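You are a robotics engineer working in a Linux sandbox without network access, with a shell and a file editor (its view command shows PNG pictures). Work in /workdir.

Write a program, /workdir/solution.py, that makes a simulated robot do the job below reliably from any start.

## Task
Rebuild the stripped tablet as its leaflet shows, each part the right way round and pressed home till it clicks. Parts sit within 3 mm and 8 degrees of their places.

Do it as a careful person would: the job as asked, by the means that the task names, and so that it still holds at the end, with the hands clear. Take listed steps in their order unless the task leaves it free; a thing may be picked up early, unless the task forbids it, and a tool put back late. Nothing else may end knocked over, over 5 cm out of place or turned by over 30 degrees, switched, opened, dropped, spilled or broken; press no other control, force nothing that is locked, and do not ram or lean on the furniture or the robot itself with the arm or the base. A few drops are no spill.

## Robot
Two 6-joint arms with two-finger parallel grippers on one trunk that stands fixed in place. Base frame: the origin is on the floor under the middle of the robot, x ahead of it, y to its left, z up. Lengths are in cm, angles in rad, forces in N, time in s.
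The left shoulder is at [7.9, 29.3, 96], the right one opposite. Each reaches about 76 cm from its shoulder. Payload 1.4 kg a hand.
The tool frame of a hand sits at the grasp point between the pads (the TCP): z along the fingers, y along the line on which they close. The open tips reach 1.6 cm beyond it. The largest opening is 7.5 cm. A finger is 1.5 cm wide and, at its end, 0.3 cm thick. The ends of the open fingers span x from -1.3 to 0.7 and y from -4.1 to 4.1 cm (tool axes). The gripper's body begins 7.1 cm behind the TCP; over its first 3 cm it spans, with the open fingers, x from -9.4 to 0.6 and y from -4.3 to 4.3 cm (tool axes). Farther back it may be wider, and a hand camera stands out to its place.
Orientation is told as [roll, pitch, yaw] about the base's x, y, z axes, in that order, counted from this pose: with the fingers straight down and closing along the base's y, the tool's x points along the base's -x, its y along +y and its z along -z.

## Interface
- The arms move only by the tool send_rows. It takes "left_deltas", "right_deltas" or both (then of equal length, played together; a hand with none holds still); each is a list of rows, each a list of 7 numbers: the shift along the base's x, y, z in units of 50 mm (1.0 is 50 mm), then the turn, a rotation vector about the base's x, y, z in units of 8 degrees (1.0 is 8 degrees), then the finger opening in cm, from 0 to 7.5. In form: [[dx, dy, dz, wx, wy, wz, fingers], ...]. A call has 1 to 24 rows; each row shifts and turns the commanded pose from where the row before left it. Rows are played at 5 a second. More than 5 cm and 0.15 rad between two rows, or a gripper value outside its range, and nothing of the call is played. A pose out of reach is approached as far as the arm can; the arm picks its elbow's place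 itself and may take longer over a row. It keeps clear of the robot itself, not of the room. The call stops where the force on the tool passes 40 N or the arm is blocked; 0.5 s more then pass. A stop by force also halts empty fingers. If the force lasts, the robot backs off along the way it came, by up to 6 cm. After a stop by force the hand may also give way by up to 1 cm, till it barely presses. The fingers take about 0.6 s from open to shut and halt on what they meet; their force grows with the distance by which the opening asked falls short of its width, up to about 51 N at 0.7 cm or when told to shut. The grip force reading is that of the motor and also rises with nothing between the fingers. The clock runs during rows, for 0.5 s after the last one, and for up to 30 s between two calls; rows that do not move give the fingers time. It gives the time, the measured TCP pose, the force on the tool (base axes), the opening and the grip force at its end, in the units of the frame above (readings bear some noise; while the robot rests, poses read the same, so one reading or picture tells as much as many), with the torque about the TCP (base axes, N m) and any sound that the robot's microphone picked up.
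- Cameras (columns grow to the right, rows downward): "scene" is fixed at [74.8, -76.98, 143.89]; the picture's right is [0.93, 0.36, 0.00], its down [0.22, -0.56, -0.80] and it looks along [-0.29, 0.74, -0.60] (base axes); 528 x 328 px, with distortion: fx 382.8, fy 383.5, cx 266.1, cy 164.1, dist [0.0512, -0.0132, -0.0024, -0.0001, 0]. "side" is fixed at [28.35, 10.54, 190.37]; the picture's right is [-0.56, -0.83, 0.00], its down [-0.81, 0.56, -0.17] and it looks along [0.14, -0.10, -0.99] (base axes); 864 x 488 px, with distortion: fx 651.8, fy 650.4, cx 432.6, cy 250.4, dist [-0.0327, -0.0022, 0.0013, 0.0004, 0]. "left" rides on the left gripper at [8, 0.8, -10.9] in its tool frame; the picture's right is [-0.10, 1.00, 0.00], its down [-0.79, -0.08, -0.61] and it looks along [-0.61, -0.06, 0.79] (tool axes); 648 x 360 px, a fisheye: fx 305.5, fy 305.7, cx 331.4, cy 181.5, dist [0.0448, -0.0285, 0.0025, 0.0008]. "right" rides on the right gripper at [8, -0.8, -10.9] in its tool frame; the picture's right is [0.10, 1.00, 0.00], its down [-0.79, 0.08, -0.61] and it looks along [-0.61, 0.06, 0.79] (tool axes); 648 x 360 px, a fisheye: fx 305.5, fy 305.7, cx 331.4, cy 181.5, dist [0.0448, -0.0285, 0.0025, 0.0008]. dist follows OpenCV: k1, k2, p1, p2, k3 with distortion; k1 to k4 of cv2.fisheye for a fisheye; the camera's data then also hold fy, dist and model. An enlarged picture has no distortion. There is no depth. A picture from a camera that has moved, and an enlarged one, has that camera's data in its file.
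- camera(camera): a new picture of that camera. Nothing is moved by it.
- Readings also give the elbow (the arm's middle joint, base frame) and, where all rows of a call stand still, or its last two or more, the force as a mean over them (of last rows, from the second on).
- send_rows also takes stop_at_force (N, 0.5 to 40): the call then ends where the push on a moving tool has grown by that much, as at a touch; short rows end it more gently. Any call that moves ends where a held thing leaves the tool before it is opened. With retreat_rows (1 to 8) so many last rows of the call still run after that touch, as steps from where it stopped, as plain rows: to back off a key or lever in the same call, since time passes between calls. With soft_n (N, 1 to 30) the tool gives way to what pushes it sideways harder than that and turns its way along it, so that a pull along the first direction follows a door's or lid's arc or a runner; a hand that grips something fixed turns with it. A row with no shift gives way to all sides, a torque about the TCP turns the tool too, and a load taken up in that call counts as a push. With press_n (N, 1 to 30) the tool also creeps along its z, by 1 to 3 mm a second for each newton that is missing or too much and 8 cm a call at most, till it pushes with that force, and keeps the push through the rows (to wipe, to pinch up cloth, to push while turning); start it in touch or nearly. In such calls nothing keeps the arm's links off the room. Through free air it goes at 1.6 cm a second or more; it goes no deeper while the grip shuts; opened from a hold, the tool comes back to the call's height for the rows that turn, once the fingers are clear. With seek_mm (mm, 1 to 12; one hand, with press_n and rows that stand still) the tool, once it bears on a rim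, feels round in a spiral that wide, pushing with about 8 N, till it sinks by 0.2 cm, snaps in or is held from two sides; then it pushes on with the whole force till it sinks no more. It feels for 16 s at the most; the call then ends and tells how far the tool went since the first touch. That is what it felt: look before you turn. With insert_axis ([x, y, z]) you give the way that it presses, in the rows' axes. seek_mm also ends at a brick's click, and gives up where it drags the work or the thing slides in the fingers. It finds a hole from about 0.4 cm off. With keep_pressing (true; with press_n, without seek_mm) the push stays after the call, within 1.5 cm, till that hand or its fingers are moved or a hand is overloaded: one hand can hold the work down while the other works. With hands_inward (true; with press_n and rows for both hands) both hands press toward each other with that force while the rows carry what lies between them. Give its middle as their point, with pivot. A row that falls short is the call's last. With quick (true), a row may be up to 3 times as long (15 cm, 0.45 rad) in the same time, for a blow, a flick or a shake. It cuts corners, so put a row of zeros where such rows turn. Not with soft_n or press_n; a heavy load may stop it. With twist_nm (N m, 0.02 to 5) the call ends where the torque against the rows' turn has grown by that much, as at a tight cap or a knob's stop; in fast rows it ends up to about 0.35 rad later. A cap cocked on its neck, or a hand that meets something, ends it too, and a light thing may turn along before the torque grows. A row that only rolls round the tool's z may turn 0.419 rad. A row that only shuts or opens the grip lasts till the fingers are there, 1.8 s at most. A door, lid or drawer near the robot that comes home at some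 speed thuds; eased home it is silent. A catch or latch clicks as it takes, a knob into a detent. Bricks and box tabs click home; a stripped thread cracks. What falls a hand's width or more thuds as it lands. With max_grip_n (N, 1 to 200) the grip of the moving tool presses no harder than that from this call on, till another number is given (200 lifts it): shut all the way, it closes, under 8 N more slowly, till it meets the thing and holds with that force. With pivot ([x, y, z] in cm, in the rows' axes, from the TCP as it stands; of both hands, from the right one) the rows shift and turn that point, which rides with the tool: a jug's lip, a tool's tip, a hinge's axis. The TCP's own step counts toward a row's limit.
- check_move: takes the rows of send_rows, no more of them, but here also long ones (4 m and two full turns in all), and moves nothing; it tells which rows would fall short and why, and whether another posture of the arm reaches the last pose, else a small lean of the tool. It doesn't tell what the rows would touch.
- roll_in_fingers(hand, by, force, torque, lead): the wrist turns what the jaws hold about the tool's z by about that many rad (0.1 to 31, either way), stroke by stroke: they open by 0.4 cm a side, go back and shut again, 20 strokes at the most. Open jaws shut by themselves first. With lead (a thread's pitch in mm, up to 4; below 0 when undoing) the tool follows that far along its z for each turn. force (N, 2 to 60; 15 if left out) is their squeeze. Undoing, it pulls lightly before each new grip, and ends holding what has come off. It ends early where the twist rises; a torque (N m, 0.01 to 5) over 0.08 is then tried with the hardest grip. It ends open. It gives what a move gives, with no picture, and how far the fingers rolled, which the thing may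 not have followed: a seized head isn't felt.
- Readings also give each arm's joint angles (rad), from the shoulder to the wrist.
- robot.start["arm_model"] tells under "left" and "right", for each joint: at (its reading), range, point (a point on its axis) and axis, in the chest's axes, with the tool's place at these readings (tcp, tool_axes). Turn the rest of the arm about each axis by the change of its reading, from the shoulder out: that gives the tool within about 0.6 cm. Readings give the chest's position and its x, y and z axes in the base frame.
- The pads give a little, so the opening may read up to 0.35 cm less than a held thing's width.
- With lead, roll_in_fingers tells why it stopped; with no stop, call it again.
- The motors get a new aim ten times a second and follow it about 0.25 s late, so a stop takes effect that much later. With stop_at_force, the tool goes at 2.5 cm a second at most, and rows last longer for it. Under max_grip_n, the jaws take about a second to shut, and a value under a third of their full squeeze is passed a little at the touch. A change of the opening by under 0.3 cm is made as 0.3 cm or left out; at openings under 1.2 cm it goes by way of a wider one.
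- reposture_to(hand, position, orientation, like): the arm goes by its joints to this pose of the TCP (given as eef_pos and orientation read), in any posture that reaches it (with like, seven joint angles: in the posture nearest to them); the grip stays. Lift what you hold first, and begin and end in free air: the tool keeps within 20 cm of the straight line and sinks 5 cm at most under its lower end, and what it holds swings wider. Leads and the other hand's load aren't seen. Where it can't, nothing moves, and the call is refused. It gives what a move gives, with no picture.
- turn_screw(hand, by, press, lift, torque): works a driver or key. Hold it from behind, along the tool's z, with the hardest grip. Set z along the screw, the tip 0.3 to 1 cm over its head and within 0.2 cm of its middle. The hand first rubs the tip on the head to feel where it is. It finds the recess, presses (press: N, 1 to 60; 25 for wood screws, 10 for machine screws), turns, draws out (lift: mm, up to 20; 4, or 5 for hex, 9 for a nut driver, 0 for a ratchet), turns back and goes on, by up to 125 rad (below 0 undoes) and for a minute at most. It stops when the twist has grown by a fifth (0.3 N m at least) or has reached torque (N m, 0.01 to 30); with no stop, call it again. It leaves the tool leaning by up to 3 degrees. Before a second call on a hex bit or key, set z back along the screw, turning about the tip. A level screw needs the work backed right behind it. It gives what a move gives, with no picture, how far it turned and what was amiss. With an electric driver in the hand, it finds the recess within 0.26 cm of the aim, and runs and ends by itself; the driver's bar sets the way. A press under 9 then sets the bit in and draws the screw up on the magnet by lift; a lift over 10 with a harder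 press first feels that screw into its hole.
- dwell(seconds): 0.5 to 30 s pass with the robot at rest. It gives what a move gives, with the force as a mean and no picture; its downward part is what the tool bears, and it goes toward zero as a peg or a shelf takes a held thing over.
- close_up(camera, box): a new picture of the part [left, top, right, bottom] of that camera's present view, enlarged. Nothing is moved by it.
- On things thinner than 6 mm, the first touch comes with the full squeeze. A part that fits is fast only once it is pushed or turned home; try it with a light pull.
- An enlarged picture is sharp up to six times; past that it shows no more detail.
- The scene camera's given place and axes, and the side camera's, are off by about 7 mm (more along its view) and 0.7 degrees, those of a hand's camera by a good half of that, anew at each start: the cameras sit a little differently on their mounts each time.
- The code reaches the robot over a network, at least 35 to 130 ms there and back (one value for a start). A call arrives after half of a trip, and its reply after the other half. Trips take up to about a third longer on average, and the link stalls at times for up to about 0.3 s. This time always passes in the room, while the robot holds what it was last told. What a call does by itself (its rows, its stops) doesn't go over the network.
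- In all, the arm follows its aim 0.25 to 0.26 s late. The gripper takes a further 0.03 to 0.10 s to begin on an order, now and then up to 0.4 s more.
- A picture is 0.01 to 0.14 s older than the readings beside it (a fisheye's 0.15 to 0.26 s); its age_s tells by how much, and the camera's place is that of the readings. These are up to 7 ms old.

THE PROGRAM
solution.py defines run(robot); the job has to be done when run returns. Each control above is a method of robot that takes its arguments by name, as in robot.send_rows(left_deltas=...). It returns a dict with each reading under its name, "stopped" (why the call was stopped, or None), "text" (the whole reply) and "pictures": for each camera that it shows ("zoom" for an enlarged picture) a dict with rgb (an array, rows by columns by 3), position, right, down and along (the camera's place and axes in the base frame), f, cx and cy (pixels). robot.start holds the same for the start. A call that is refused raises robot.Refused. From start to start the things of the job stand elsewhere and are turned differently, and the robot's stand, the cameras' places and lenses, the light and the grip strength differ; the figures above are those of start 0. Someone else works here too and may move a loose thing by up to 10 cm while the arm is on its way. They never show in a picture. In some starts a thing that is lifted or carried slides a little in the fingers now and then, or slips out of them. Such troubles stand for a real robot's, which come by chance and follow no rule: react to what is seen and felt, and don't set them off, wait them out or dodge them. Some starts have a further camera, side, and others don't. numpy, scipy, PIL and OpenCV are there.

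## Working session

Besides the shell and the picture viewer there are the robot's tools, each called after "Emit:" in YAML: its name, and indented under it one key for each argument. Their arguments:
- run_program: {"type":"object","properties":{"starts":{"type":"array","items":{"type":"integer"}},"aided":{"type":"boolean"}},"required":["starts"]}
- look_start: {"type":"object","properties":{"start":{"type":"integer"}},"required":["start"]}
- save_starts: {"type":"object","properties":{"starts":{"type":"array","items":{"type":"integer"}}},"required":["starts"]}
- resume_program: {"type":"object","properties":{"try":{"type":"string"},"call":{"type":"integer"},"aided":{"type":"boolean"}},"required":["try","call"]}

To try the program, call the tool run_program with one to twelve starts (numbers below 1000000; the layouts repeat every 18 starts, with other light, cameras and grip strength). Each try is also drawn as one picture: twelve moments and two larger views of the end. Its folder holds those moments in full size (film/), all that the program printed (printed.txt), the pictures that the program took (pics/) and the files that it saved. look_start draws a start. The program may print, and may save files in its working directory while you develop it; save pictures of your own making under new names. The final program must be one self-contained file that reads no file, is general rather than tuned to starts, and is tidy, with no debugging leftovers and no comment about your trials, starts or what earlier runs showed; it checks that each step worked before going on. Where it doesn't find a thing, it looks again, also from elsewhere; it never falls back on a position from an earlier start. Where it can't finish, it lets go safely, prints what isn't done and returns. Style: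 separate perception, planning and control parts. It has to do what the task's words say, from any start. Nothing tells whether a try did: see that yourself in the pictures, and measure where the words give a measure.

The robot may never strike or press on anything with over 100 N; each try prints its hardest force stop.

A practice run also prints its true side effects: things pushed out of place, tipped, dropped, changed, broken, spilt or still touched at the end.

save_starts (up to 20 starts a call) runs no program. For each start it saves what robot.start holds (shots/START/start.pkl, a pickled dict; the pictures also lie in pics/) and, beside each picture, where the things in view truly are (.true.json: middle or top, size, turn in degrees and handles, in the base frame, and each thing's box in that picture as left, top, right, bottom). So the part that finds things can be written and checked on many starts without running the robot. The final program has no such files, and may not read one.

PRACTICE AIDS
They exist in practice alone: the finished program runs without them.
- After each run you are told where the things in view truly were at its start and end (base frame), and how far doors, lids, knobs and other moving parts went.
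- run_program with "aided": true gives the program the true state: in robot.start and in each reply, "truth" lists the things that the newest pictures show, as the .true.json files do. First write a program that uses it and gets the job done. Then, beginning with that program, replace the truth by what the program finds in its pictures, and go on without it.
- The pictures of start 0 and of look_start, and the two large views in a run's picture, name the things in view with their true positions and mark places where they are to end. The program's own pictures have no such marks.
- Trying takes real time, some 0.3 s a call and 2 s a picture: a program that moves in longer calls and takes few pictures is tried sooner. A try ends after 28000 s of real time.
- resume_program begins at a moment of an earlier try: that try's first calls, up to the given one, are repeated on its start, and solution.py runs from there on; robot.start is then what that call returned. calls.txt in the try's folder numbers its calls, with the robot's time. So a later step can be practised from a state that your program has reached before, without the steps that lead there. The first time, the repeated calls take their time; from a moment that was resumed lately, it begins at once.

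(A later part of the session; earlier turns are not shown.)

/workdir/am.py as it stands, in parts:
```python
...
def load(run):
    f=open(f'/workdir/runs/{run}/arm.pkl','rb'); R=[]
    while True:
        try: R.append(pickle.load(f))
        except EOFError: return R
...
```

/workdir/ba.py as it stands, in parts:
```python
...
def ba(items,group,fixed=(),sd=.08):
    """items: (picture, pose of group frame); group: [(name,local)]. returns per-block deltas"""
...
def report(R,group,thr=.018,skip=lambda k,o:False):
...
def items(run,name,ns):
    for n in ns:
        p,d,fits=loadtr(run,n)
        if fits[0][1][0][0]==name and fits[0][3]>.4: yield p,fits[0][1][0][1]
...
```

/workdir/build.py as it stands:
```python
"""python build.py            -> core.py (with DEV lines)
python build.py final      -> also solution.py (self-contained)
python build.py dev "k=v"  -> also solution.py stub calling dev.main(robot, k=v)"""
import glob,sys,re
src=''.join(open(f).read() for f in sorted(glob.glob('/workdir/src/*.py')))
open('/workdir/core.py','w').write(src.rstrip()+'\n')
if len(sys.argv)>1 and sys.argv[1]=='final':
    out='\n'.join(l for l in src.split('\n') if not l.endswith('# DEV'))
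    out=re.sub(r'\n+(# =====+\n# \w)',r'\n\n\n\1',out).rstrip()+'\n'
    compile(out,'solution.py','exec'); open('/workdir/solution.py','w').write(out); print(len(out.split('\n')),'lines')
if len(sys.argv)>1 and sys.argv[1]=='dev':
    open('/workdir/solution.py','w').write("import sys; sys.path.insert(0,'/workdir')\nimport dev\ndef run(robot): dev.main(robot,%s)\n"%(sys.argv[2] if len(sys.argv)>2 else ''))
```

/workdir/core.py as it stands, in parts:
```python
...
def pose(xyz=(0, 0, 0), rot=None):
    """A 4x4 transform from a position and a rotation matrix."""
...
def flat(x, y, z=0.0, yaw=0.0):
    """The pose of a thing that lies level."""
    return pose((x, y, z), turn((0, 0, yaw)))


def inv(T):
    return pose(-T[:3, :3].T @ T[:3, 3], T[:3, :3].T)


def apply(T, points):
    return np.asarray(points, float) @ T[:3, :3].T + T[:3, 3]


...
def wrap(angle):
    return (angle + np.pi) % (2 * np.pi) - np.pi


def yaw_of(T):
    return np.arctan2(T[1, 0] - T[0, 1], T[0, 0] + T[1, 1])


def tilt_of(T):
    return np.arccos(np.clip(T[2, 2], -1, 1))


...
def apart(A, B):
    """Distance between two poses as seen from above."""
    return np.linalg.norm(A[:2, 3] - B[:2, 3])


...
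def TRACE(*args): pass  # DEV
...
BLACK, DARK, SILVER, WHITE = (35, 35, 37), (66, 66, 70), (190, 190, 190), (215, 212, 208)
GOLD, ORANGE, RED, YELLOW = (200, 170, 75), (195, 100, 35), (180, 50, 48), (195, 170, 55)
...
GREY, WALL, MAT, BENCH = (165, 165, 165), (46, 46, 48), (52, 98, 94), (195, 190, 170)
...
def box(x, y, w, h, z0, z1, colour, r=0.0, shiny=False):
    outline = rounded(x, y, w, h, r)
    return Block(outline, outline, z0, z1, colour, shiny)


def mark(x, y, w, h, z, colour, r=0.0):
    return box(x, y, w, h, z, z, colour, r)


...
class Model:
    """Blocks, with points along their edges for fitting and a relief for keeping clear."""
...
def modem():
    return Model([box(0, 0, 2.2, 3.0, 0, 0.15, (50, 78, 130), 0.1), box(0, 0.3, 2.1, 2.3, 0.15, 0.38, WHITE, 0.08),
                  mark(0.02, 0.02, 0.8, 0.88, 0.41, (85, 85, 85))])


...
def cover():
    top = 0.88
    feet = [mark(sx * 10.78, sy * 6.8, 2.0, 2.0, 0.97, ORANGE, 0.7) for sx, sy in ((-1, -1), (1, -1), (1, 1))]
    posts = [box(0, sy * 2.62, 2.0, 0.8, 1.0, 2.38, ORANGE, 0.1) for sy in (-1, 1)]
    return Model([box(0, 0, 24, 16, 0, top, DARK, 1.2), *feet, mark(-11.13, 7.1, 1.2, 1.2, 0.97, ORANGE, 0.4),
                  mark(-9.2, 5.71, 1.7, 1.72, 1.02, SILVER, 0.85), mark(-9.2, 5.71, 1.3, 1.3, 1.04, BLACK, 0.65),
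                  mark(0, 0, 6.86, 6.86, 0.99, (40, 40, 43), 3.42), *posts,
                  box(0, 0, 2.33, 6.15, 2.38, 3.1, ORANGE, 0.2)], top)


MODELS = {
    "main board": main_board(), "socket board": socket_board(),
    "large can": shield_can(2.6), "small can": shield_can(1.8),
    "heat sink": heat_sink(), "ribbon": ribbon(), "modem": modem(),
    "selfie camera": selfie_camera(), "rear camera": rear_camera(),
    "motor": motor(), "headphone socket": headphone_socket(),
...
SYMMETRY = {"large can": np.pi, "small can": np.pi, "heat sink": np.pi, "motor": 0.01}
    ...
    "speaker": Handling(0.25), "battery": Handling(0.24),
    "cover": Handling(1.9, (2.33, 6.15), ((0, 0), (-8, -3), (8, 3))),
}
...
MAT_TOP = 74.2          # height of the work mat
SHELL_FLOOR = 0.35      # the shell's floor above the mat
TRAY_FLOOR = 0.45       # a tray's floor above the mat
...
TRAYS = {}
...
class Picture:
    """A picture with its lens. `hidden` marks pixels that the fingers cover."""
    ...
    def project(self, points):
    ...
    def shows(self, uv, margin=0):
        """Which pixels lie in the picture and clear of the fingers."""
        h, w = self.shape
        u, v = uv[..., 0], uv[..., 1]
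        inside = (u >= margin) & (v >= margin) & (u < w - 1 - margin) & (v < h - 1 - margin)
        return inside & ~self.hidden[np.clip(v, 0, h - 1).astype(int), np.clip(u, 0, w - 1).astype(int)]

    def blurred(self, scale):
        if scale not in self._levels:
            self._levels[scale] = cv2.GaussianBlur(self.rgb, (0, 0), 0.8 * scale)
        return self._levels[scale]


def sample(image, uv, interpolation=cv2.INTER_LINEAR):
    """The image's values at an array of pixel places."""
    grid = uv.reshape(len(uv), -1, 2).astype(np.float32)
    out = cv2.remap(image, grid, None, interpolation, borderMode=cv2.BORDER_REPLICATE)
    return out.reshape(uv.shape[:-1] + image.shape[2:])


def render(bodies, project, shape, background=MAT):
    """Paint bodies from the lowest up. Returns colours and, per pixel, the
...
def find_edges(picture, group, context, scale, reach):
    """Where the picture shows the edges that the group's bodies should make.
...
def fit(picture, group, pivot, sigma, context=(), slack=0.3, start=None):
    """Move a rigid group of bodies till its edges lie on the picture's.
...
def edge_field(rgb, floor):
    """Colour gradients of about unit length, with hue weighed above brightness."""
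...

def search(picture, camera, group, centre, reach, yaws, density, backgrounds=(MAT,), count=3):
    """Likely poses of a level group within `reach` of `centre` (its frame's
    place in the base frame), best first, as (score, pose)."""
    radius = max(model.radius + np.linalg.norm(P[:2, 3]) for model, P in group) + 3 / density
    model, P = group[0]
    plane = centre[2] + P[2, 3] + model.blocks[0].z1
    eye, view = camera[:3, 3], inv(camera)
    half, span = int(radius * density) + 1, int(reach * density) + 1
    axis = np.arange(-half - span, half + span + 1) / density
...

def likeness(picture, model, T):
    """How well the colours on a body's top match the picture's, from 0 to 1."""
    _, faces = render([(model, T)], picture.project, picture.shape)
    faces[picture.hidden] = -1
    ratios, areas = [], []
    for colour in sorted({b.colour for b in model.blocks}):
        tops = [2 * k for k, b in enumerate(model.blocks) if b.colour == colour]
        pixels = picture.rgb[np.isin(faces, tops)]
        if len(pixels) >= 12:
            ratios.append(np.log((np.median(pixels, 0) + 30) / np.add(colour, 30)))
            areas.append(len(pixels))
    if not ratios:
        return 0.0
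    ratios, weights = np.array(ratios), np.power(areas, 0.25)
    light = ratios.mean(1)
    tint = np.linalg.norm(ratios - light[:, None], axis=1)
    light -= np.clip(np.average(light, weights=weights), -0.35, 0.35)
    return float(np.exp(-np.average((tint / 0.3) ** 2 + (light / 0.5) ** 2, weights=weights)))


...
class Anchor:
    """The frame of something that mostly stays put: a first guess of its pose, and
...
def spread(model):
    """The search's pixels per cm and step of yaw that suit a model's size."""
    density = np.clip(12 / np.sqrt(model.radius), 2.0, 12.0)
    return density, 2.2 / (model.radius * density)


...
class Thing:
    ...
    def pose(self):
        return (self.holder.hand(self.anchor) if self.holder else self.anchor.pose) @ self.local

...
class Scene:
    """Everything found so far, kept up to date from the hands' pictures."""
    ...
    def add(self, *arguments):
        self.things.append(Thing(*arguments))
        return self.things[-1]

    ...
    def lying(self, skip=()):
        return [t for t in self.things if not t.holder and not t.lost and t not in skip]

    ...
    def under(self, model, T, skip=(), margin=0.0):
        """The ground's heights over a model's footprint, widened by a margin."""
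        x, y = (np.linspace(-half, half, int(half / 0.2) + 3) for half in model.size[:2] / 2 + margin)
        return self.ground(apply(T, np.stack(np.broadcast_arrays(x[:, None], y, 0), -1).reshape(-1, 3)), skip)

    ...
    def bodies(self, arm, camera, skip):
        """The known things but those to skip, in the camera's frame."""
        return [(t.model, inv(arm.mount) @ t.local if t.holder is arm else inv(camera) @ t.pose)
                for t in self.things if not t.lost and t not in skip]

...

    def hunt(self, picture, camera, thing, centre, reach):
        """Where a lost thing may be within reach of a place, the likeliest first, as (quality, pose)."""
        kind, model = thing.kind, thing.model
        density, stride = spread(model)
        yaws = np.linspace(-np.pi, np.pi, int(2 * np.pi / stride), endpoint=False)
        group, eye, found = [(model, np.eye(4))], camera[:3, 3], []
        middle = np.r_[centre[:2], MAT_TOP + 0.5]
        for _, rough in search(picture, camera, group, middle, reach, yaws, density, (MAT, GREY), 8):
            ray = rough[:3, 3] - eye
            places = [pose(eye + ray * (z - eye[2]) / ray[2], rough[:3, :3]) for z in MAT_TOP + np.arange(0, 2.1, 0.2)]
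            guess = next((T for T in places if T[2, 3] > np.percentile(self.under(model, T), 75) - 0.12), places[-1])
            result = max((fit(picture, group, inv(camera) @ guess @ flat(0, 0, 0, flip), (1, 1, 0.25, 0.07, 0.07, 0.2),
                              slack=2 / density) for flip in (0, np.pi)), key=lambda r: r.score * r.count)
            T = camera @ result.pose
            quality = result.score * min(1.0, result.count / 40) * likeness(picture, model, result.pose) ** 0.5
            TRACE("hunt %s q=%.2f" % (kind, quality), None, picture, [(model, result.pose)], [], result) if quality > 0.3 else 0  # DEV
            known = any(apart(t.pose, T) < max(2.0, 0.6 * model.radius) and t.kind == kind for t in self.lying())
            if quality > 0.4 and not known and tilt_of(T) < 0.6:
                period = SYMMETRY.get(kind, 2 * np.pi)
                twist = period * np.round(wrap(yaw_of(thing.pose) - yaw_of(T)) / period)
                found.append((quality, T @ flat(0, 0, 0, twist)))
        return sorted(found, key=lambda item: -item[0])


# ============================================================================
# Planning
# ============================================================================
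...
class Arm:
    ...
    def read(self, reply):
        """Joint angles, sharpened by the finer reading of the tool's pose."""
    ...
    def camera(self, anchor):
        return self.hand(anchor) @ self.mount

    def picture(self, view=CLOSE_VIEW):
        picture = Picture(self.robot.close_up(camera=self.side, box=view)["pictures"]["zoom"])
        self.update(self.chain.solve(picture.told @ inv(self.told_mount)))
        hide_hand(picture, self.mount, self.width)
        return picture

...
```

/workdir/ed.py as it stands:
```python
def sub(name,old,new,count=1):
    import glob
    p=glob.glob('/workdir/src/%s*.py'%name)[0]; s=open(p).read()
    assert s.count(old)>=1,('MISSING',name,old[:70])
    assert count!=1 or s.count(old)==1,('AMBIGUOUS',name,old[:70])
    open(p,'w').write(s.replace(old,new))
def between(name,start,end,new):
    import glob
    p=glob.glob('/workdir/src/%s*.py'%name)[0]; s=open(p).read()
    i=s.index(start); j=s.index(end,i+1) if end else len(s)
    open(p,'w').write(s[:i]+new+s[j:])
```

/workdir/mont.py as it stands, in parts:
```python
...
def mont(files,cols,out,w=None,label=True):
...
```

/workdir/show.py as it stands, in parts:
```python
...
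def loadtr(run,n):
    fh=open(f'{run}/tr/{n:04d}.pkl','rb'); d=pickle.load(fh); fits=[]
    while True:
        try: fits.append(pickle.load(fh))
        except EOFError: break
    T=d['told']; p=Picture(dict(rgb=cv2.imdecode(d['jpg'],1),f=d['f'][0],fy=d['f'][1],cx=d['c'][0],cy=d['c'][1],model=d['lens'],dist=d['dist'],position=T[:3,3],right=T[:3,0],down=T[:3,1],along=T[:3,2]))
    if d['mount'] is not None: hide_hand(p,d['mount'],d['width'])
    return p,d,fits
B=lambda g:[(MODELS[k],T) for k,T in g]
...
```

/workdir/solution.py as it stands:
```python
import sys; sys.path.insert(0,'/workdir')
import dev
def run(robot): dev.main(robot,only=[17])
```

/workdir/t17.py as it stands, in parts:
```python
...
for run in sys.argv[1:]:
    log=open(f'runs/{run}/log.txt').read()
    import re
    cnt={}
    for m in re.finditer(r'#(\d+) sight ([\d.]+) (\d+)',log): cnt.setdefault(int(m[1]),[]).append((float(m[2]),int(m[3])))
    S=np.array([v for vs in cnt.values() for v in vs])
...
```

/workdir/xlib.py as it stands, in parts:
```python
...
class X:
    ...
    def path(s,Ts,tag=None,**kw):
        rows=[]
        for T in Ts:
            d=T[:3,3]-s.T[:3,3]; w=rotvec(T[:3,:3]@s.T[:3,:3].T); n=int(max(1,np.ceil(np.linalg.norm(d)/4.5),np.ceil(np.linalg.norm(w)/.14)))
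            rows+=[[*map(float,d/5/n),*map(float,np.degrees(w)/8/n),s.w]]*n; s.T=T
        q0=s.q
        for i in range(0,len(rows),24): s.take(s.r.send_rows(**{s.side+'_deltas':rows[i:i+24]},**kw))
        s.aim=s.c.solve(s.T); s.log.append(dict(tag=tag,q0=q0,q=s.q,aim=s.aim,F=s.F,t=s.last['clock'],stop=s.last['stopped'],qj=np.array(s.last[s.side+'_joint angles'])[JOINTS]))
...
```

```bash
cd /workdir && cat > t21.py <<'E'
"""t21.py KIND run:n ... : top-down rectified crops of a part with the model's outlines"""
from show import *
kind=sys.argv[1]; model=MODELS[kind]; ims=[]
for a in sys.argv[2:]:
    run,n=a.split(':')[:2]; p,d,fits=loadtr('runs/'+run,int(n))
    tag,g,c,s=max([f for f in fits if kind in f[0]],key=lambda f:f[3]); T=g[0][1]
    uv=p.project(apply(T,model.points)); m=uv.mean(0); r=np.abs(uv-m).max()*1.3; up=370/(2*r)
    M=np.array([[up,0,185-up*m[0]],[0,up,185-up*m[1]]]); im=cv2.warpAffine(p.rgb,M,(370,370),flags=cv2.INTER_CUBIC).clip(0,255).astype(np.uint8)
    if len(a.split(':'))>2:
        e=find_edges(p,B(g),B(c),1,4)
        for u,v in ((p.project(e.points)-m)*up+185).round().astype(int): im[v:v+2,u:u+2]=(255,0,255)
    cv2.putText(im,a,(3,14),0,.5,(255,255,0)); ims.append(im)
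mont(ims,min(4,len(ims)),'v/a.png',None)
E
python t21.py modem 020_start10:143 020_start10:146 020_start10:166 020_start10:176 020_start3:176 020_start3:195 020_start7:137 020_start7:139 020_start10:143:o 020_start10:176:o 020_start3:176:o 020_start7:137:o
```

```text
(no output)
```

View /workdir/v/a.png

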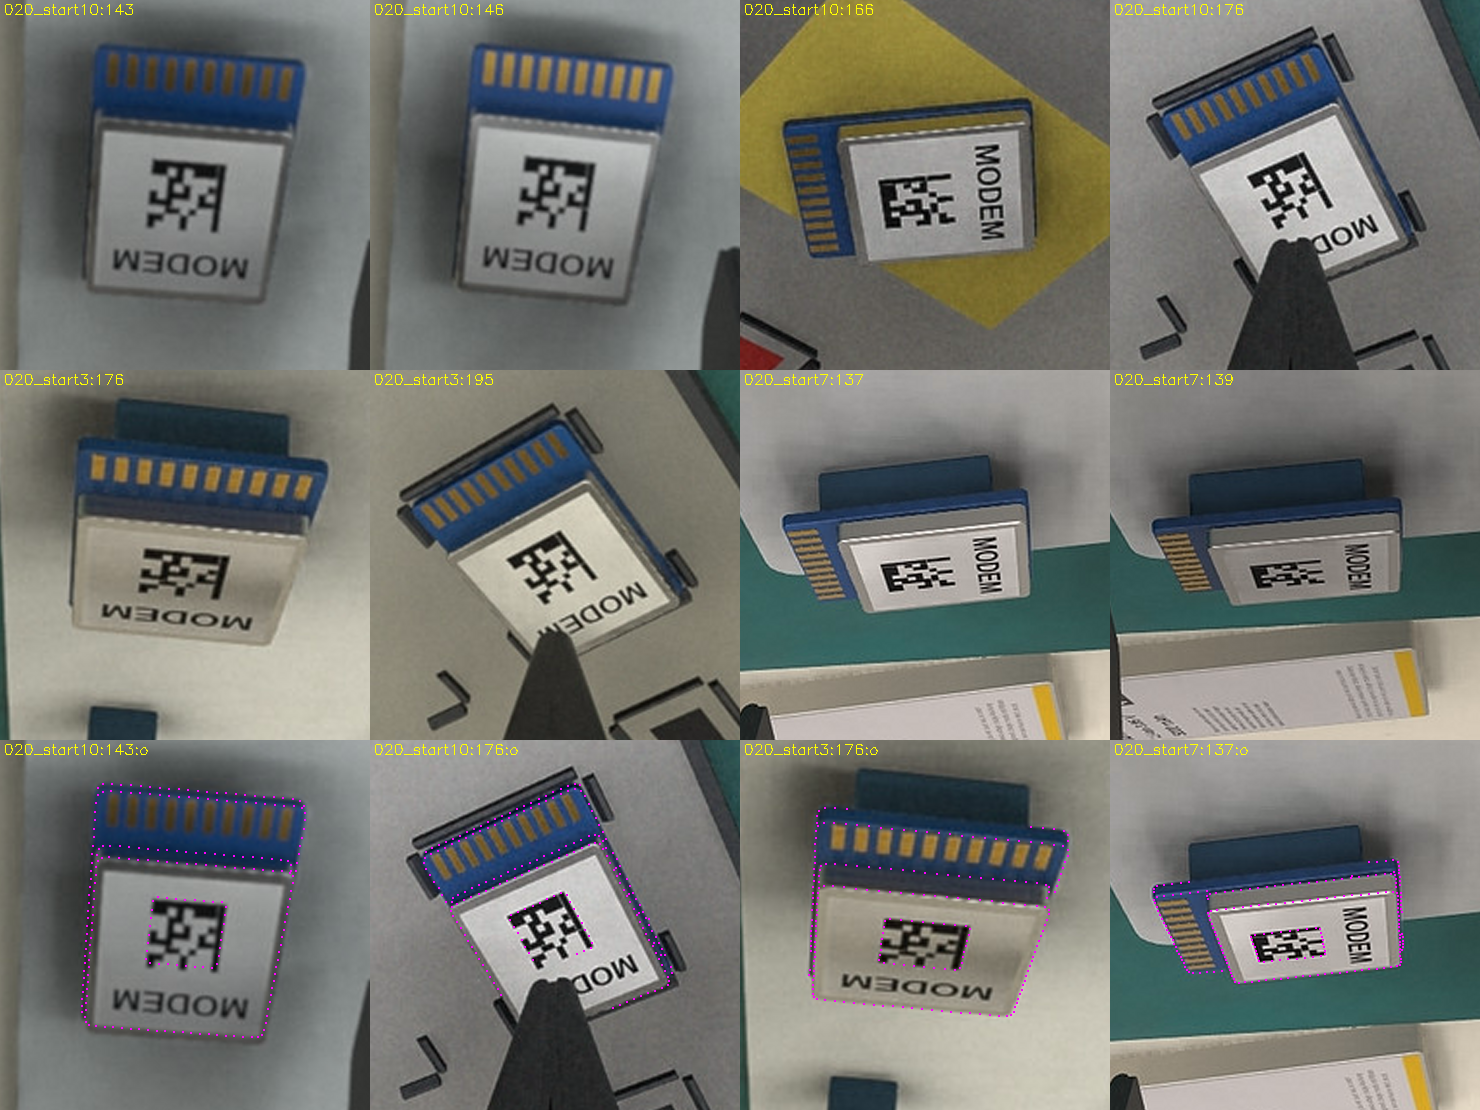

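```bash
cd /workdir && cat ba.py | cut -c1-220; cat t13.py | cut -c1-220
```

```text
from show import *
from scipy.spatial import cKDTree
import sys,glob,collections
np.set_printoptions(precision=3,suppress=True,linewidth=200)
def ba(items,group,fixed=(),sd=.08):
    """items: (picture, pose of group frame); group: [(name,local)]. returns per-block deltas"""
    idx={}
    def P(k): return idx.setdefault(k,len(idx))
    rowsets=[]; G=[(MODELS[k],L) for k,L in group]; trees={k:cKDTree(MODELS[k].points+MODELS[k].lower[:,None]*[0,0,1e-4]) for k,_ in group}; sc=[]
    for p,T in items:
        r=max((fit(p,G,T,(2,2,2,.1,.1,.1),slack=sl) for sl in (.25,1.)),key=lambda r:r.score); T=r.pose; sc.append(r.score)
        e=find_edges(p,[(m,T@L) for m,L in G],[],1,6)
        if e is None or r.score<.3: continue
        uv=p.project(e.points); gaps=e.places-(uv*e.normals).sum(1)[:,None]; w=e.strength/(1+(gaps/2.5)**2)**2; c=w.argmax(1)[:,None]
        gap=np.take_along_axis(gaps,c,1)[:,0]; st=np.take_along_axis(e.strength,c,1)[:,0]
        pull=np.stack([((p.project(e.points+.01*a)-uv)*e.normals).sum(1)/.01 for a in T[:3,:3].T],1); local=apply(inv(T),e.points)
        Jp=np.c_[pull,np.cross(local,pull)]; ent=[]
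        for b,(k,L) in enumerate(group):
            sel=np.flatnonzero(e.body==b)
            if not len(sel): continue
            M=MODELS[k]; pts=apply(inv(L),local[sel]); ii=trees[k].query(pts)[1]; pl=pull[sel]@L[:3,:3]
            for i,j,pt,g in zip(sel,ii,pts,pl):
                o=M.owner[j]; B=M.blocks[o]; ol=B.foot if M.lower[j] else B.outline; lo,hi=ol.min(0),ol.max(0); s=(pt[:2]-lo)/(hi-lo)
                ent+=[(i,P((k,o,'x')),g[0]),(i,P((k,o,'y')),g[1]),(i,P((k,o,'w')),g[0]*(s[0]-.5)),(i,P((k,o,'h')),g[1]*(s[1]-.5)),(i,P((k,'z',round(pt[2],3)+0.)),g[2])]
                if b: ent+=[(i,P((k,b,'X')),g[0]),(i,P((k,b,'Y')),g[1]),(i,P((k,b,'A')),g[1]*pt[0]-g[0]*pt[1]),(i,P(('all','Z',0)),g[2])]
        print('%.2f'%r.score,end=' ') if len(group)==1 else 0; rowsets.append((Jp,np.array(ent),gap,st))
    from scipy.sparse import csr_matrix,diags
    n=len(idx); x=np.zeros(n); keys=list(idx); pri=np.array([1/1e-3**2 if k in fixed or (k[1]==0 and k[2] in 'xy' and k[0]!='shell') or (k[1]=='z' and k[2]==0) else 1/sd**2 for k in keys]); ps=[np.zeros(6) for _ in rowse
    As=[csr_matrix((E[:,2],(E[:,0].astype(int),E[:,1].astype(int))),shape=(len(g),n)) for _,E,g,_ in rowsets]
    for tol in (3,2,1.5,1,1,.8):
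        H=np.diag(pri); g=np.zeros(n); tmp=[]
        for (Jp,E,gap,st),A,dp in zip(rowsets,As,ps):
            w=st/(1+((gap-A@x-Jp@dp)/tol)**2)**2/9; Hp=np.linalg.inv(Jp.T@(Jp*w[:,None])+np.eye(6)*1e-3); C=A.T@(Jp*w[:,None])
            H+=(A.T@diags(w)@A).toarray()-C@Hp@C.T; g+=A.T@(w*gap)-C@Hp@(Jp.T@(w*gap)); tmp.append((Hp,w))
        x=np.linalg.solve(H,g); ps=[Hp@(r[0].T@(w*(r[2]-A@x))) for (Hp,w),r,A in zip(tmp,rowsets,As)]
    print('pictures',len(rowsets),'mean score %.3f'%np.mean(sc)); return dict(zip(keys,zip(x,np.sqrt(np.diag(np.linalg.inv(H))))))
def report(R,group,thr=.018,skip=lambda k,o:False):
    for k in dict.fromkeys(k for k,_ in group):
        M=MODELS[k]; out=['z%.2f%+.3f'%(key[2],v[0]) for key,v in R.items() if key[0]==k and key[1]=='z' and key[2]!=0]
        for b,(kk,_) in enumerate(group):
            if kk==k and (k,b,'X') in R: out.append('off(%.2f %.2f %.3f)'%tuple(R[(k,b,c)][0] for c in 'XYA'))
        for o,B in enumerate(M.blocks):
            if (k,o,'x') not in R or skip(k,o): continue
            d=np.array([R[(k,o,c)][0] for c in 'xywh']); lo,hi=B.foot.min(0),B.foot.max(0)
            if (abs(d)*[1,1,.6,.6]).max()>thr: out.append('[%d %s>%s]'%(o,' '.join('%.2f'%v for v in np.r_[(lo+hi)/2,hi-lo]),' '.join('%+.2f'%v for v in d)))
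        print(k,':',' '.join(out))
    if ('all','Z',0) in R: print('Z',R[('all','Z',0)])
def items(run,name,ns):
    for n in ns:
        p,d,fits=loadtr(run,n)
        if fits[0][1][0][0]==name and fits[0][3]>.4: yield p,fits[0][1][0][1]
if __name__=='__main__':
  ns=[n for n in range(1,147) if not 102<=n<=115]
  for name in sys.argv[1:]:
    g=[(name,np.eye(4))]+[(k,flat(x,y,PEDESTAL)) for k,x,y in TRAYS.get(name,[]) if k!='battery']
    it=list(items('runs/017_start10',name,ns))
    if name=='small tray': it+=list(items('runs/013_start10',name,range(140,176,3)))[:4]
    R=ba(it,g); M=MODELS[name]
    report(R,g,skip=lambda k,o:MODELS[k].blocks[o].outline is not MODELS[k].blocks[o].foot)
    for k in ('shell','main board'):
        W=[(o,B) for o,B in enumerate(MODELS[k].blocks) if B.outline is not B.foot and (k,o,'x') in R]
        if W: print(k,'walls',' '.join('%d(%.1f,%.1f):%+.2f,%+.2f'%(o,*B.foot.mean(0),R[(k,o,'x')][0],R[(k,o,'y')][0]) for o,B in W if max(abs(R[(k,o,'x')][0]),abs(R[(k,o,'y')][0]))>.02),'size',np.median([sorted([R[(k,o,
from ba import *
name='large tray'
g=[(name,np.eye(4))]+[(k,flat(x,y,PEDESTAL)) for k,x,y in TRAYS[name] if k in('modem','motor','ribbon','heat sink')]
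it=list(items('runs/018_start10',name,[79,80,81,82,83,84]))
R=ba(it,g); report(R,g,thr=0.01)
g3=[(name,np.eye(4))]+[(k,flat(x,y,PEDESTAL)) for k,x,y in TRAYS[name] if k!='battery']
R=ba(list(items('runs/017_start10',name,[n for n in range(1,147) if not 102<=n<=115])),g3); report(R,g3[:1]+[x for x in g3 if x[0]=='heat sink'],thr=.01)
ims=[]
for n in (82,84,99,104,106,110,113):
    p,d,fits=loadtr('runs/018_start10',n)
    for tag,gg,c,s in fits:
        if tag=='measure heat sink':
            r=fit(p,[(MODELS['heat sink'],np.eye(4))],gg[0][1],(.3,.3,.1,.03,.03,.1),B(c),.3); print(n,'%.2f>%.2f'%(s,r.score),r.count,unstep(inv(gg[0][1])@r.pose),'%.2f'%likeness(p,MODELS['heat sink'],r.pose)); ims.appe
mont(ims[::2],4,'v/a.png')
```

```bash
cd /workdir && cat > e5.py <<'E'
from ed import *
between('10','def modem():','def selfie','''def modem():
    return Model([box(0, 0, 2.2, 3.0, 0, 0.15, (45, 78, 135), 0.1),
                  box(0, 0.3, 2.1, 2.3, 0.15, 0.38, (145, 145, 145), 0.08, True),
                  mark(0, 0.3, 1.9, 2.08, 0.41, WHITE), mark(0.02, 0.02, 0.8, 0.88, 0.41, (85, 85, 85))])


''')
E
python e5.py; python build.py; cat > t22.py <<'E'
from ba import *
import re
def collect(kind,runs,N=36,thr=.55):
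    out=[]
    for run in runs:
        for l in open(f'runs/{run}/log.txt'):
            m=re.search(r'#(\d+) measure '+kind+r' ([\d.]+) (\d+)',l)
            if m and float(m[2])>thr: out.append((run,int(m[1])))
    out=sorted(set(out)); out=[out[int(i)] for i in np.linspace(0,len(out)-1,min(N,len(out)))]
    for run,n in out:
        p,d,fits=loadtr('runs/'+run,n); yield p,max([f for f in fits if f[0]=='measure '+kind],key=lambda f:f[3])[1][0][1]
if __name__=='__main__':
  for kind in sys.argv[2:]:
    g=[(kind,np.eye(4))]; R=ba(list(collect(kind,sorted(x[5:] for x in glob.glob('runs/'+sys.argv[1])))),g,fixed=[(kind,0,'w'),(kind,0,'h')]); report(R,g,thr=.012)
E
python t22.py '020_*' modem 2>&1 | tail -3;  python t22.py '022_*' cover 2>&1 | tail -3
```

```text
0.81 0.85 0.84 0.85 0.71 0.76 0.63 0.82 0.92 0.94 0.80 0.80 0.79 0.72 0.65 0.76 0.62 0.69 0.77 0.75 0.87 0.77 0.91 0.76 0.91 0.88 0.66 0.92 0.70 0.67 0.88 0.81 0.87 0.87 0.78 0.86 pictures 36 mean score 0.794
modem : z0.15-0.007 z0.38-0.005 z0.41+0.002 [2 0.00 0.30 1.90 2.08>+0.00 -0.01 +0.01 -0.08]
0.89 0.88 0.86 0.87 0.86 0.91 0.87 0.75 0.74 0.67 0.90 0.73 0.74 0.75 0.72 0.86 0.61 0.76 0.77 0.76 0.90 0.89 0.89 0.89 0.89 0.87 0.88 0.95 0.82 0.75 0.76 0.77 0.75 0.80 0.76 0.67 pictures 36 mean score 0.809
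cover : z0.88+0.004 z0.97+0.024 z0.99+0.000 z1.00+0.071 z3.10+0.016 z2.38-0.008 z1.02-0.006 z1.04-0.002 [1 -10.78 -6.80 2.00 2.00>-0.04 +0.01 +0.02 +0.00] [3 10.78 6.80 2.00 2.00>+0.00 -0.01 +0.01 +0.01] [5 -9.20 5.71 1.70 1.72>+0.02 +0.02 +0.01 -0.00] [6 -9.20 5.71 1.30 1.30>+0.03 +0.03 +0.00 -0.01] [7 0.00 0.00 6.86 6.86>+0.03 +0.00 -0.01 +0.02] [8 0.00 -2.62 2.00 0.80>+0.02 -0.01 +0.00 +0.02] [9 0.00 2.62 2.00 0.80>+0.02 -0.03 +0.03 -0.02] [10 0.00 0.00 2.33 6.15>+0.03 -0.02 +0.03 +0.03]
```

```bash
cd /workdir && cat > e6.py <<'E'
from ed import *
sub('10','mark(0, 0.3, 1.9, 2.08, 0.41, WHITE)','mark(0, 0.29, 1.9, 2.0, 0.41, WHITE)')
sub('10','sy * 6.8, 2.0, 2.0, 0.97,','sy * 6.8, 2.0, 2.0, 0.99,')
sub('10','1.2, 1.2, 0.97, ORANGE','1.2, 1.2, 0.99, ORANGE')
sub('10','2.0, 0.8, 1.0, 2.38','2.0, 0.8, 1.05, 2.38')
sub('10','box(0, 0, 2.33, 6.15, 2.38, 3.1, ORANGE, 0.2)','box(0, 0, 2.36, 6.18, 2.38, 3.11, ORANGE, 0.2)')
sub('10','(2.33, 6.15)','(2.36, 6.18)')
E
python e6.py; python build.py; cat > hb.py <<'E'
"""hunt benchmark: hb.py [kinds]; cases cached in hb.pkl"""
from show import *
import re,glob,os,time,random,collections
def cases():
    random.seed(1); out=collections.defaultdict(list)
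    for run in ('020_start10','020_start3','020_start7','020_start19','020_start25','020_start28'):
        for f in sorted(glob.glob(f'runs/{run}/tr/*.pkl'))[8::3]:
            n=int(f[-8:-4]); p,d,fits=loadtr('runs/'+run,n)
            if d['side'] is None or fits[0][0]!='sight' or fits[0][3]<.7: continue
            g,c=fits[0][1],fits[0][2]
            for t in fits[1:]:
                if t[0].startswith('measure') and t[3]>.65 and d['width']>0.5: c=[x for x in c if x[0]!=t[1][0][0]]+[]; g=g+[t[1][0]]; break
            for i,(k,T) in enumerate(g):
                if i and p.shows(p.project(apply(T,MODELS[k].corners)),10).all() and T[2,3]>5: out[k].append((run,n,g,c,i))
    return {k:random.sample(v,min(len(v),14)) for k,v in out.items()}
def shrink(p,s):
    q=Picture.__new__(Picture); q.__dict__=dict(p.__dict__); q.rgb=cv2.resize(p.rgb,None,fx=s,fy=s,interpolation=cv2.INTER_AREA); q.shape=q.rgb.shape[:2]
    q.f=p.f*s; q.c=(p.c+.5)*s-.5; q.hidden=cv2.resize(p.hidden.astype(np.uint8),q.shape[::-1])>0; q._levels={}; return q
def setup(case,s=.55):
    run,n,g,c,i=case; p=shrink(loadtr('runs/'+run,n)[0],s)
    k0,T0=g[0]; base=flat(45,8,MAT_TOP+(SHELL_FLOOR if k0=='shell' else TRAY_FLOOR),-1.57); cam=base@inv(T0)
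    S=Scene(); A=Anchor(np.eye(4))
    for j,(k,T) in enumerate(g+[x for x in c if x[0] in('shell','cover','battery',*TRAYS)]):
        t=S.add(k,A,cam@T)
        if j==i: thing=t
    true=thing.pose; thing.lost=True
    return S,p,cam,thing,true
if __name__=='__main__':
    if not os.path.exists('hb.pkl'): pickle.dump(cases(),open('hb.pkl','wb'))
    C=pickle.load(open('hb.pkl','rb')); rng=np.random.default_rng(0); fails=[]
    for k,cs in C.items():
        if len(sys.argv)>1 and k not in sys.argv[1:]: continue
        t0=time.time(); res=[]
        for ci,case in enumerate(cs):
            S,p,cam,thing,true=setup(case); centre=true[:3,3]+np.r_[rng.uniform(-5,5,2),0]
            f=S.hunt(p,cam,thing,centre,10)
            ok=[q for q,T in f if apart(T,true)<.5 and (abs(wrap(yaw_of(T)-yaw_of(true)))<.25 or k=='motor')]; bad=[q for q,T in f if apart(T,true)>=.5 or (abs(wrap(yaw_of(T)-yaw_of(true)))>=.25 and k!='motor')]
            res.append('%2.0f/%2.0f'%(100*max(ok,default=0),100*max(bad,default=0)))
            if not ok or max(ok)<max(bad,default=0): fails.append((k,ci))
        print('%-16s'%k,' '.join(res).replace('/ 0','   '),'%.1fs'%((time.time()-t0)/len(cs)),flush=True)
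    print(len(fails),fails)
E
timeout 560 python hb.py
```

```text
main board        0    72    75     0    46    88    91    87    69    48     0    76    52    83    1.4s
motor             0     0    50    90    47    60    87    72    65     0/40 50/49  0    88     0    1.1s
socket board      0    63     0    64    84    58    63    53     0    78     0    80    49     0    1.1s
small can         0     0/67  0     0/55  0     0/53  0/59  0     0     0    82     0     0/49 72    1.0s
heat sink        77    98/78 85/64  0/74 90/75 98/79 81    94/74 77/67 92/78 84/61 73/67 82/67  0/76 1.1s
large can         0     0     0/44  0     0     0     0/49  0     0/46 64     0/43  0/43 41/43  0/50 1.1s
modem            71    65    61     0/45 52     0/44 60     0    64     0    63    64     0    55/43 1.1s
ribbon           72    83/53 81    78    88    86    72    82/51 77    74/40 78    79    76/70 1.3s
rear camera       0    91/41 99     0     0     0    92/47 96    64    93    94/92 60     0    42    2.0s
headphone socket 66    62/49  0     0    56    41    52    45    77/52  0     0    73     0    85    1.7s
speaker           0    92    72    64     0    87    89    93    87     0     0    90    95     0    1.1s
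selfie camera    76    65     0    85     0    89    71/43 89/44 65/40 69    65/54 71    83/51  0    1.8s
antenna          86    83     0/78  0    80    77    93    80/41 57     0     0     0    93     0/91 1.0s
battery          76    71    78    42    81/48 74     0    79    75     0     0    87    84/73 79    1.3s
72 [('main board', 0), ('main board', 3), ('main board', 10), ('motor', 0), ('motor', 1), ('motor', 9), ('motor', 11), ('motor', 13), ('socket board', 0), ('socket board', 2), ('socket board', 8), ('socket board', 10), ('socket board', 13), ('small can', 0), ('small can', 1), ('small can', 2), ('small can', 3), ('small can', 4), ('small can', 5), ('small can', 6), ('small can', 7), ('small can', 8), ('small can', 9), ('small can', 11), ('small can', 12), ('heat sink', 3), ('heat sink', 13), ('large can', 0), ('large can', 1), ('large can', 2), ('large can', 3), ('large can', 4), ('large can', 5), ('large can', 6), ('large can', 7), ('large can', 8), ('large can', 10), ('large can', 11), ('large can', 12), ('large can', 13), ('modem', 3), ('modem', 5), ('modem', 7), ('modem', 9), ('modem', 12), ('rear camera', 0), ('rear camera', 3), ('rear camera', 4), ('rear camera', 5), ('rear camera', 12), ('headphone socket', 2), ('headphone socket', 3), ('headphone socket', 9), ('headphone socket', 10), ('headphone socket', 12), ('speaker', 0), ('speaker', 4), ('speaker', 9), ('speaker', 10), ('speaker', 13), ('selfie camera', 2), ('selfie camera', 4), ('selfie camera', 13), ('antenna', 2), ('antenna', 3), ('antenna', 9), ('antenna', 10), ('antenna', 11), ('antenna', 13), ('battery', 6), ('battery', 9), ('battery', 10)]
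```

```bash
cd /workdir && cat > hb2.py <<'E'
from hb import *
import core
C=pickle.load(open('hb.pkl','rb')); rng=np.random.default_rng(0); C2={}
for k,cs in C.items():
    out=[]; C2[k]=[]
    for ci,case in enumerate(cs):
        S,p,cam,thing,true=setup(case); M=thing.model; centre=true[:3,3]+np.r_[rng.uniform(-5,5,2),0]
        if np.percentile(S.under(M,true),90)>true[2,3]+.2: out.append('covered'); continue
        C2[k].append(case)
        ctx=S.bodies(None,cam,[]) if 0 else [(t.model,inv(cam)@t.pose) for t in S.lying()]
        r=fit(p,[(M,np.eye(4))],inv(cam)@true,(.2,.2,.05,.01,.01,.05),ctx,.1)
        d,st=spread(M); yaws=np.linspace(-np.pi,np.pi,int(2*np.pi/st),endpoint=False)
        f=search(p,cam,[(M,np.eye(4))],np.r_[centre[:2],MAT_TOP+.5],10,yaws,d,(MAT,GREY),30); eye=cam[:3,3]
        rank=[i for i,(s,T) in enumerate(f) if np.linalg.norm((eye+(T[:3,3]-eye)*(true[2,3]-eye[2])/(T[2,3]-eye[2])-true[:3,3]))<.5 and (abs(np.sin(yaw_of(T)-yaw_of(true)))<.3 or k=='motor')]
        out.append('%s:%2.0f,%d,%2.0f'%(rank[0] if rank else '-',100*r.score,r.count,100*likeness(p,M,r.pose)))
    print('%-12s'%k,' '.join(out),flush=True)
pickle.dump(C2,open('hb.pkl','wb'))
E
timeout 560 python hb2.py
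```

```text
main board   covered covered 0:85,578,81 1:86,530,64 covered 0:94,375,86 0:95,751,90 0:90,601,86 covered covered covered covered covered 0:90,711,84
motor        0:67,4,12 0:50,2,22 0:100,27,47 0:90,55,81 0:100,27,53 0:88,29,70 0:85,56,78 0:94,30,75 0:92,54,80 0:80,24,53 0:94,29,56 0:100,7,28 0:93,57,79 0:100,58,70
socket board covered 0:94,187,45 covered 0:96,95,48 0:94,78,64 0:93,187,42 0:97,92,48 0:91,87,33 covered 0:96,95,70 covered 0:89,89,75 0:81,83,40 covered
small can    covered 6:93,104,59 covered covered -:92,121,66 -:84,69,53 covered covered -:93,115,77 17:70,30,44 0:98,122,69 covered covered 0:92,120,64
heat sink    0:83,81,86 0:98,48,95 0:69,131,93 covered 0:98,418,97 0:100,52,95 0:73,78,89 0:95,200,98 0:83,59,74 0:98,420,97 0:69,132,94 0:95,60,62 0:88,84,80 covered
large can    covered covered covered covered covered covered 10:91,122,84 covered covered 0:91,120,87 covered covered -:91,121,92 10:35,49, 0
modem        2:97,121,55 0:67,213,68 0:67,179,67 2:91,109,39 0:79,247,66 2:88,106,40 0:71,91,66 covered 0:72,196,66 covered 0:64,178,69 0:70,200,72 0:83,20,30 2:83,107,53
ribbon       -:94,146,59 0:94,147,79 0:94,146,72 0:72,229,67 0:95,148,84 0:81,253,79 0:82,108,69 0:76,118,76 0:82,255,65 0:90,121,69 0:55,34,67 0:93,146,72 0:93,100,69
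rear camera  0:89,17,95 0:98,49,86 0:100,42,97 0:95,21,87 0:89,16,97 0:93,14,82 0:100,34,89 0:100,89,92 0:93,40,72 0:100,90,91 0:100,52,89 0:98,42,71 covered 0:95,18,96
headphone socket 0:85,34,79 0:84,79,89 0:80,12,82 0:79,11,82 0:76,28,85 0:100,19,94 0:82,32,76 0:84,16,81 0:85,79,88 covered covered 0:77,34,97 0:95,18,91 0:97,101,80
speaker      covered 0:100,149,85 0:97,106,54 0:94,44,48 covered 0:100,140,77 0:100,291,89 0:100,166,86 0:100,127,75 covered covered 0:100,287,81 0:100,333,89 0:88,70,38
selfie camera 0:91,41,82 0:70,31,75 -: 0,0,11 0:87,39,77 0:92,24,66 0:96,44,83 0:77,37,85 0:92,96,78 0:78,38,78 0:68,58,75 0:95,40,70 0:87,46,83 0:84,91,86 covered
antenna      0:88,142,85 2:79,68,80 0:97,89,73 0:82,72,44 0:95,88,68 2:81,137,66 0:99,94,89 0:96,89,71 0:85,72,44 covered 1:62,16,35 covered 0:98,182,92 0:94,90,82
battery      1:93,248,64 3:93,459,55 1:96,82,65 2:92,460,62 0:98,474,68 2:90,492,67 -:92,441,75 0:98,229,64 2:90,490,70 6:97,456,88 -:93,463,65 0:99,553,78 0:97,467,76 0:94,469,71
```

```bash
cd /workdir && cat > e7.py <<'E'
from ed import *
between('20','def search(','def likeness','''def unsigned(gx, gy):
    """An edge field's directions with their angles doubled, so that either contrast counts alike."""
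    return np.dstack([(gx ** 2 - gy ** 2).sum(2), 2 * (gx * gy).sum(2)])


def search(picture, camera, group, centre, reach, yaws, density, count=3, on_mat=True, ignore=False):
    """Likely poses of a level group within `reach` of `centre` (its frame's place in the
    base frame), best first, as (score, pose). `ignore` marks pixels that don't count."""
    radius = max(model.radius + np.linalg.norm(P[:2, 3]) for model, P in group) + 3 / density
    model, P = group[0]
    plane = centre[2] + P[2, 3] + model.blocks[0].z1
    eye, view = camera[:3, 3], inv(camera)
    half, span = int(radius * density) + 1, int(reach * density) + 1
    axis = np.arange(-half - span, half + span + 1) / density
    ground = np.stack(np.broadcast_arrays(centre[0] + axis[:, None], centre[1] + axis, plane), -1)
    points = apply(view, ground)
    uv = picture.project(points)
    seen = picture.shows(uv) & (points[..., 2] > 2)
    if not seen.any():
        return []
    shrink = picture.f[0] / np.median(np.linalg.norm(points[seen], axis=1)) / density
    top = sample(picture.blurred(max(1, int(0.5 * shrink))), uv)
    seen = cv2.erode(seen.astype(np.float32), np.ones((5, 5)))
    seen *= 1 - 0.8 * sample(np.zeros(picture.shape, np.float32) + ignore, uv)
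    field = edge_field(top, 0.025)
    field = [g * seen[..., None] for g in (*field, unsigned(*field))]

    def onto_plane(points):
        rays = points @ camera[:3, :3].T
        spot = eye[:2] + rays[:, :2] * (plane - eye[2]) / np.minimum(rays[:, 2:], -0.1)
        return ((spot - centre[:2]) * density + half)[:, ::-1] * 2 + 0.5

    found, size = [], 2 * half + 1
    for yaw in yaws:
        T = view @ flat(*centre, yaw)
        colours, faces = render([(m, T @ P) for m, P in group], onto_plane, (2 * size, 2 * size))
        template = edge_field(cv2.resize(colours, (size, size), interpolation=cv2.INTER_AREA), 0.04)
        if not on_mat:      # on unknown ground the outline may have any contrast
            inside = cv2.resize((faces >= 0).astype(np.float32), (size, size), interpolation=cv2.INTER_AREA)
            outline = unsigned(*edge_field(np.dstack([60 + 120 * inside] * 3), 0.08))
            template = [g * cv2.erode(inside, np.ones((5, 5)))[..., None] for g in template] + [outline]
        energy = sum((g ** 2).sum(2) for g in template)
        match = sum(cv2.matchTemplate(a, b, cv2.TM_CCORR) for a, b in zip(field, template))
        match /= cv2.matchTemplate(seen, energy, cv2.TM_CCORR) + 0.25 * energy.sum()
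        for _ in range(min(count, 4)):
            i, j = np.unravel_index(match.argmax(), match.shape)
            found.append((1.25 * match[i, j], flat(centre[0] + (i - span) / density,
                                                   centre[1] + (j - span) / density, centre[2], yaw)))
            cv2.circle(match, (int(j), int(i)), int(0.4 * half) + 1, -1.0, -1)
    found.sort(key=lambda item: -item[0])
    distinct = []
    for score, T in found:
        if all(apart(T, U) > 0.4 * radius or abs(wrap(yaw_of(T) - yaw_of(U))) > 0.6 for _, U in distinct):
            distinct.append((score, T))
        if len(distinct) == count:
            break
    return distinct


def outlines(picture, bodies):
    """The pixels on and next to the edges of some bodies."""
    faces, kernel = render(bodies, picture.project, picture.shape)[1], np.ones((7, 7))
    return cv2.dilate(faces, kernel) != cv2.erode(faces, kernel)


''')
between('25','    def hunt(',None,'''    def hunt(self, picture, camera, thing, centre, reach):
        """Where a lost thing may be within reach of a place, the likeliest first, as (quality, pose)."""
        kind, model = thing.kind, thing.model
        density, stride = spread(model)
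        period = SYMMETRY.get(kind, 2 * np.pi)
        yaws = np.linspace(0, period, int(period / stride) + 1, endpoint=False)
        group, eye, found = [(model, np.eye(4))], camera[:3, 3], []
        context = [(t.model, inv(camera) @ t.pose) for t in self.lying()]
        known = outlines(picture, context)
        middle = np.r_[centre[:2], MAT_TOP + 0.6]
        for _, rough in search(picture, camera, group, middle, reach, yaws, density, 8, False, known):
            ray = rough[:3, 3] - eye
            places = [pose(eye + ray * (z - eye[2]) / ray[2], rough[:3, :3]) for z in MAT_TOP + np.arange(0, 2.1, 0.1)]
            guess = next((T for T in places if T[2, 3] > np.percentile(self.under(model, T), 75) - 0.06), places[-1])
            result = max((fit(picture, group, inv(camera) @ guess @ flat(0, 0, 0, flip), (1, 1, 0.25, 0.07, 0.07, 0.2), slack=2 / density)
                          for flip in (0, np.pi)[:1 + (period > 4)]), key=lambda r: r.score * r.count)
            uv = picture.project(apply(result.pose, model.points[~model.lower])).astype(int)
            novelty = 1 - known[tuple(uv[picture.shows(uv)].T[::-1])].sum() / len(uv)
            quality = result.score * min(1.0, result.count / 40) * likeness(picture, model, result.pose) ** 0.3 * min(1.0, 0.4 + novelty)
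            T = camera @ result.pose
            TRACE("hunt %s q=%.2f" % (kind, quality), None, picture, [(model, result.pose)], [], result) if quality > 0.3 else 0  # DEV
            twin = any(apart(t.pose, T) < max(2.0, 0.6 * model.radius) and t.kind == kind for t in self.lying())
            if quality > 0.4 and not twin and tilt_of(T) < 0.6:
                found.append((quality, T @ flat(0, 0, 0, period * np.round(wrap(yaw_of(thing.pose) - yaw_of(T)) / period))))
        return sorted(found, key=lambda item: -item[0])
''')
E
python e7.py; python build.py; python - <<'E'
s=open('/workdir/hb.py').read()
s=s.replace("def setup(case,s=.55)","def setup(case,s=.85)")
open('/workdir/hb.py','w').write(s)
E
timeout 570 python hb.py
```

```text
main board       79     0    85    85    83    83    1.3s
motor             0     0     0/60 86     0/67 63    76    52    57    77    80     0    86     0/48 0.1s
socket board     75    75    91    72    83    63    85    86    68/44 1.0s
small can         0/81 87/63  0/48 89     0    92/51 86    0.5s
heat sink        87    42    95/61 98     0/41 90    62/45 79/65 99    95/62 68/54 86/71 0.5s
large can        87/46 90    53     0/67 0.5s
modem             0/63 71    71     0/53 76     0/53 66    77    80    42     0    76    0.9s
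ribbon           78    90    84    84    91    89    83/84 86    84    84/84  0    85    84/70 1.2s
rear camera       0    94    94    63/46 79     0    80/49 97    87    97    96/61 89    87/40 1.6s
headphone socket 56/44 58    75    79    62    48    68     0    60    89    47    93    1.3s
speaker          97    87    85    96/46 96    97    96    97    98     0    0.9s
selfie camera    55    56     0    93    54    94    56    94/50  0    59     0    50    89    1.4s
antenna          86    92    93     0/70 68/42 86    90    69    45    68/52 77    96    0.8s
battery          88    75    62/50 79/52 85/50 83     0/76 85    83     0    69/42 91    91    84    1.1s
29 [('main board', 1), ('motor', 0), ('motor', 1), ('motor', 2), ('motor', 4), ('motor', 11), ('motor', 13), ('small can', 0), ('small can', 2), ('small can', 4), ('heat sink', 4), ('large can', 3), ('modem', 0), ('modem', 3), ('modem', 5), ('modem', 10), ('ribbon', 6), ('ribbon', 9), ('ribbon', 10), ('rear camera', 0), ('rear camera', 5), ('headphone socket', 7), ('speaker', 9), ('selfie camera', 2), ('selfie camera', 8), ('selfie camera', 10), ('antenna', 3), ('battery', 6), ('battery', 9)]
```

```bash
cd /workdir && cat > hb3.py <<'E'
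from hb import *
import core
C=pickle.load(open('hb.pkl','rb')); rng=np.random.default_rng(0); ims=[]
for k,ci in eval(sys.argv[1]):
    S,p,cam,thing,true=setup(C[k][ci]); M=thing.model; tr=[]
    core.TRACE=lambda tag,a,pic,g,c,r: tr.append((tag,g[0][1],r))
    S.hunt(p,cam,thing,true[:3,3]+(2,-2,0),10)
    T=inv(cam)@true; uv=p.project(apply(T,M.points)); m=uv.mean(0); r=max(np.abs(uv-m).max()*1.7,50); up=280/(2*r)
    im=cv2.warpAffine(p.rgb,np.array([[up,0,140-up*m[0]],[0,up,140-up*m[1]]]),(280,280),flags=cv2.INTER_CUBIC).clip(0,255).astype(np.uint8)
    if tr:
        tag,U,res=max(tr,key=lambda t:t[0])
        for u,v in ((p.project(apply(U,M.points[~M.lower]))-m)*up+140).round().astype(int):
            if 0<=u<279 and 0<=v<279: im[v:v+2,u:u+2]=(255,0,255)
        cv2.putText(im,'%s s%.2f n%d'%(tag[-6:],res.score,res.count),(3,270),0,.5,(255,255,0))
    cv2.putText(im,'%s %d'%(k,ci),(3,14),0,.5,(255,255,0)); ims.append(im)
mont(ims,5,'v/a.png',None)
E
python hb3.py "[('main board', 1), ('motor', 2), ('motor', 4), ('motor', 13), ('small can', 0), ('small can', 2), ('small can', 4), ('heat sink', 4), ('large can', 3), ('modem', 0), ('modem', 3),('modem', 10), ('ribbon', 6), ('ribbon', 10), ('rear camera', 0), ('rear camera', 5), ('headphone socket', 7), ('speaker', 9), ('selfie camera', 8), ('selfie camera', 10), ('antenna', 3), ('battery', 6), ('battery', 9)]"
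```

```text
(no output)
```

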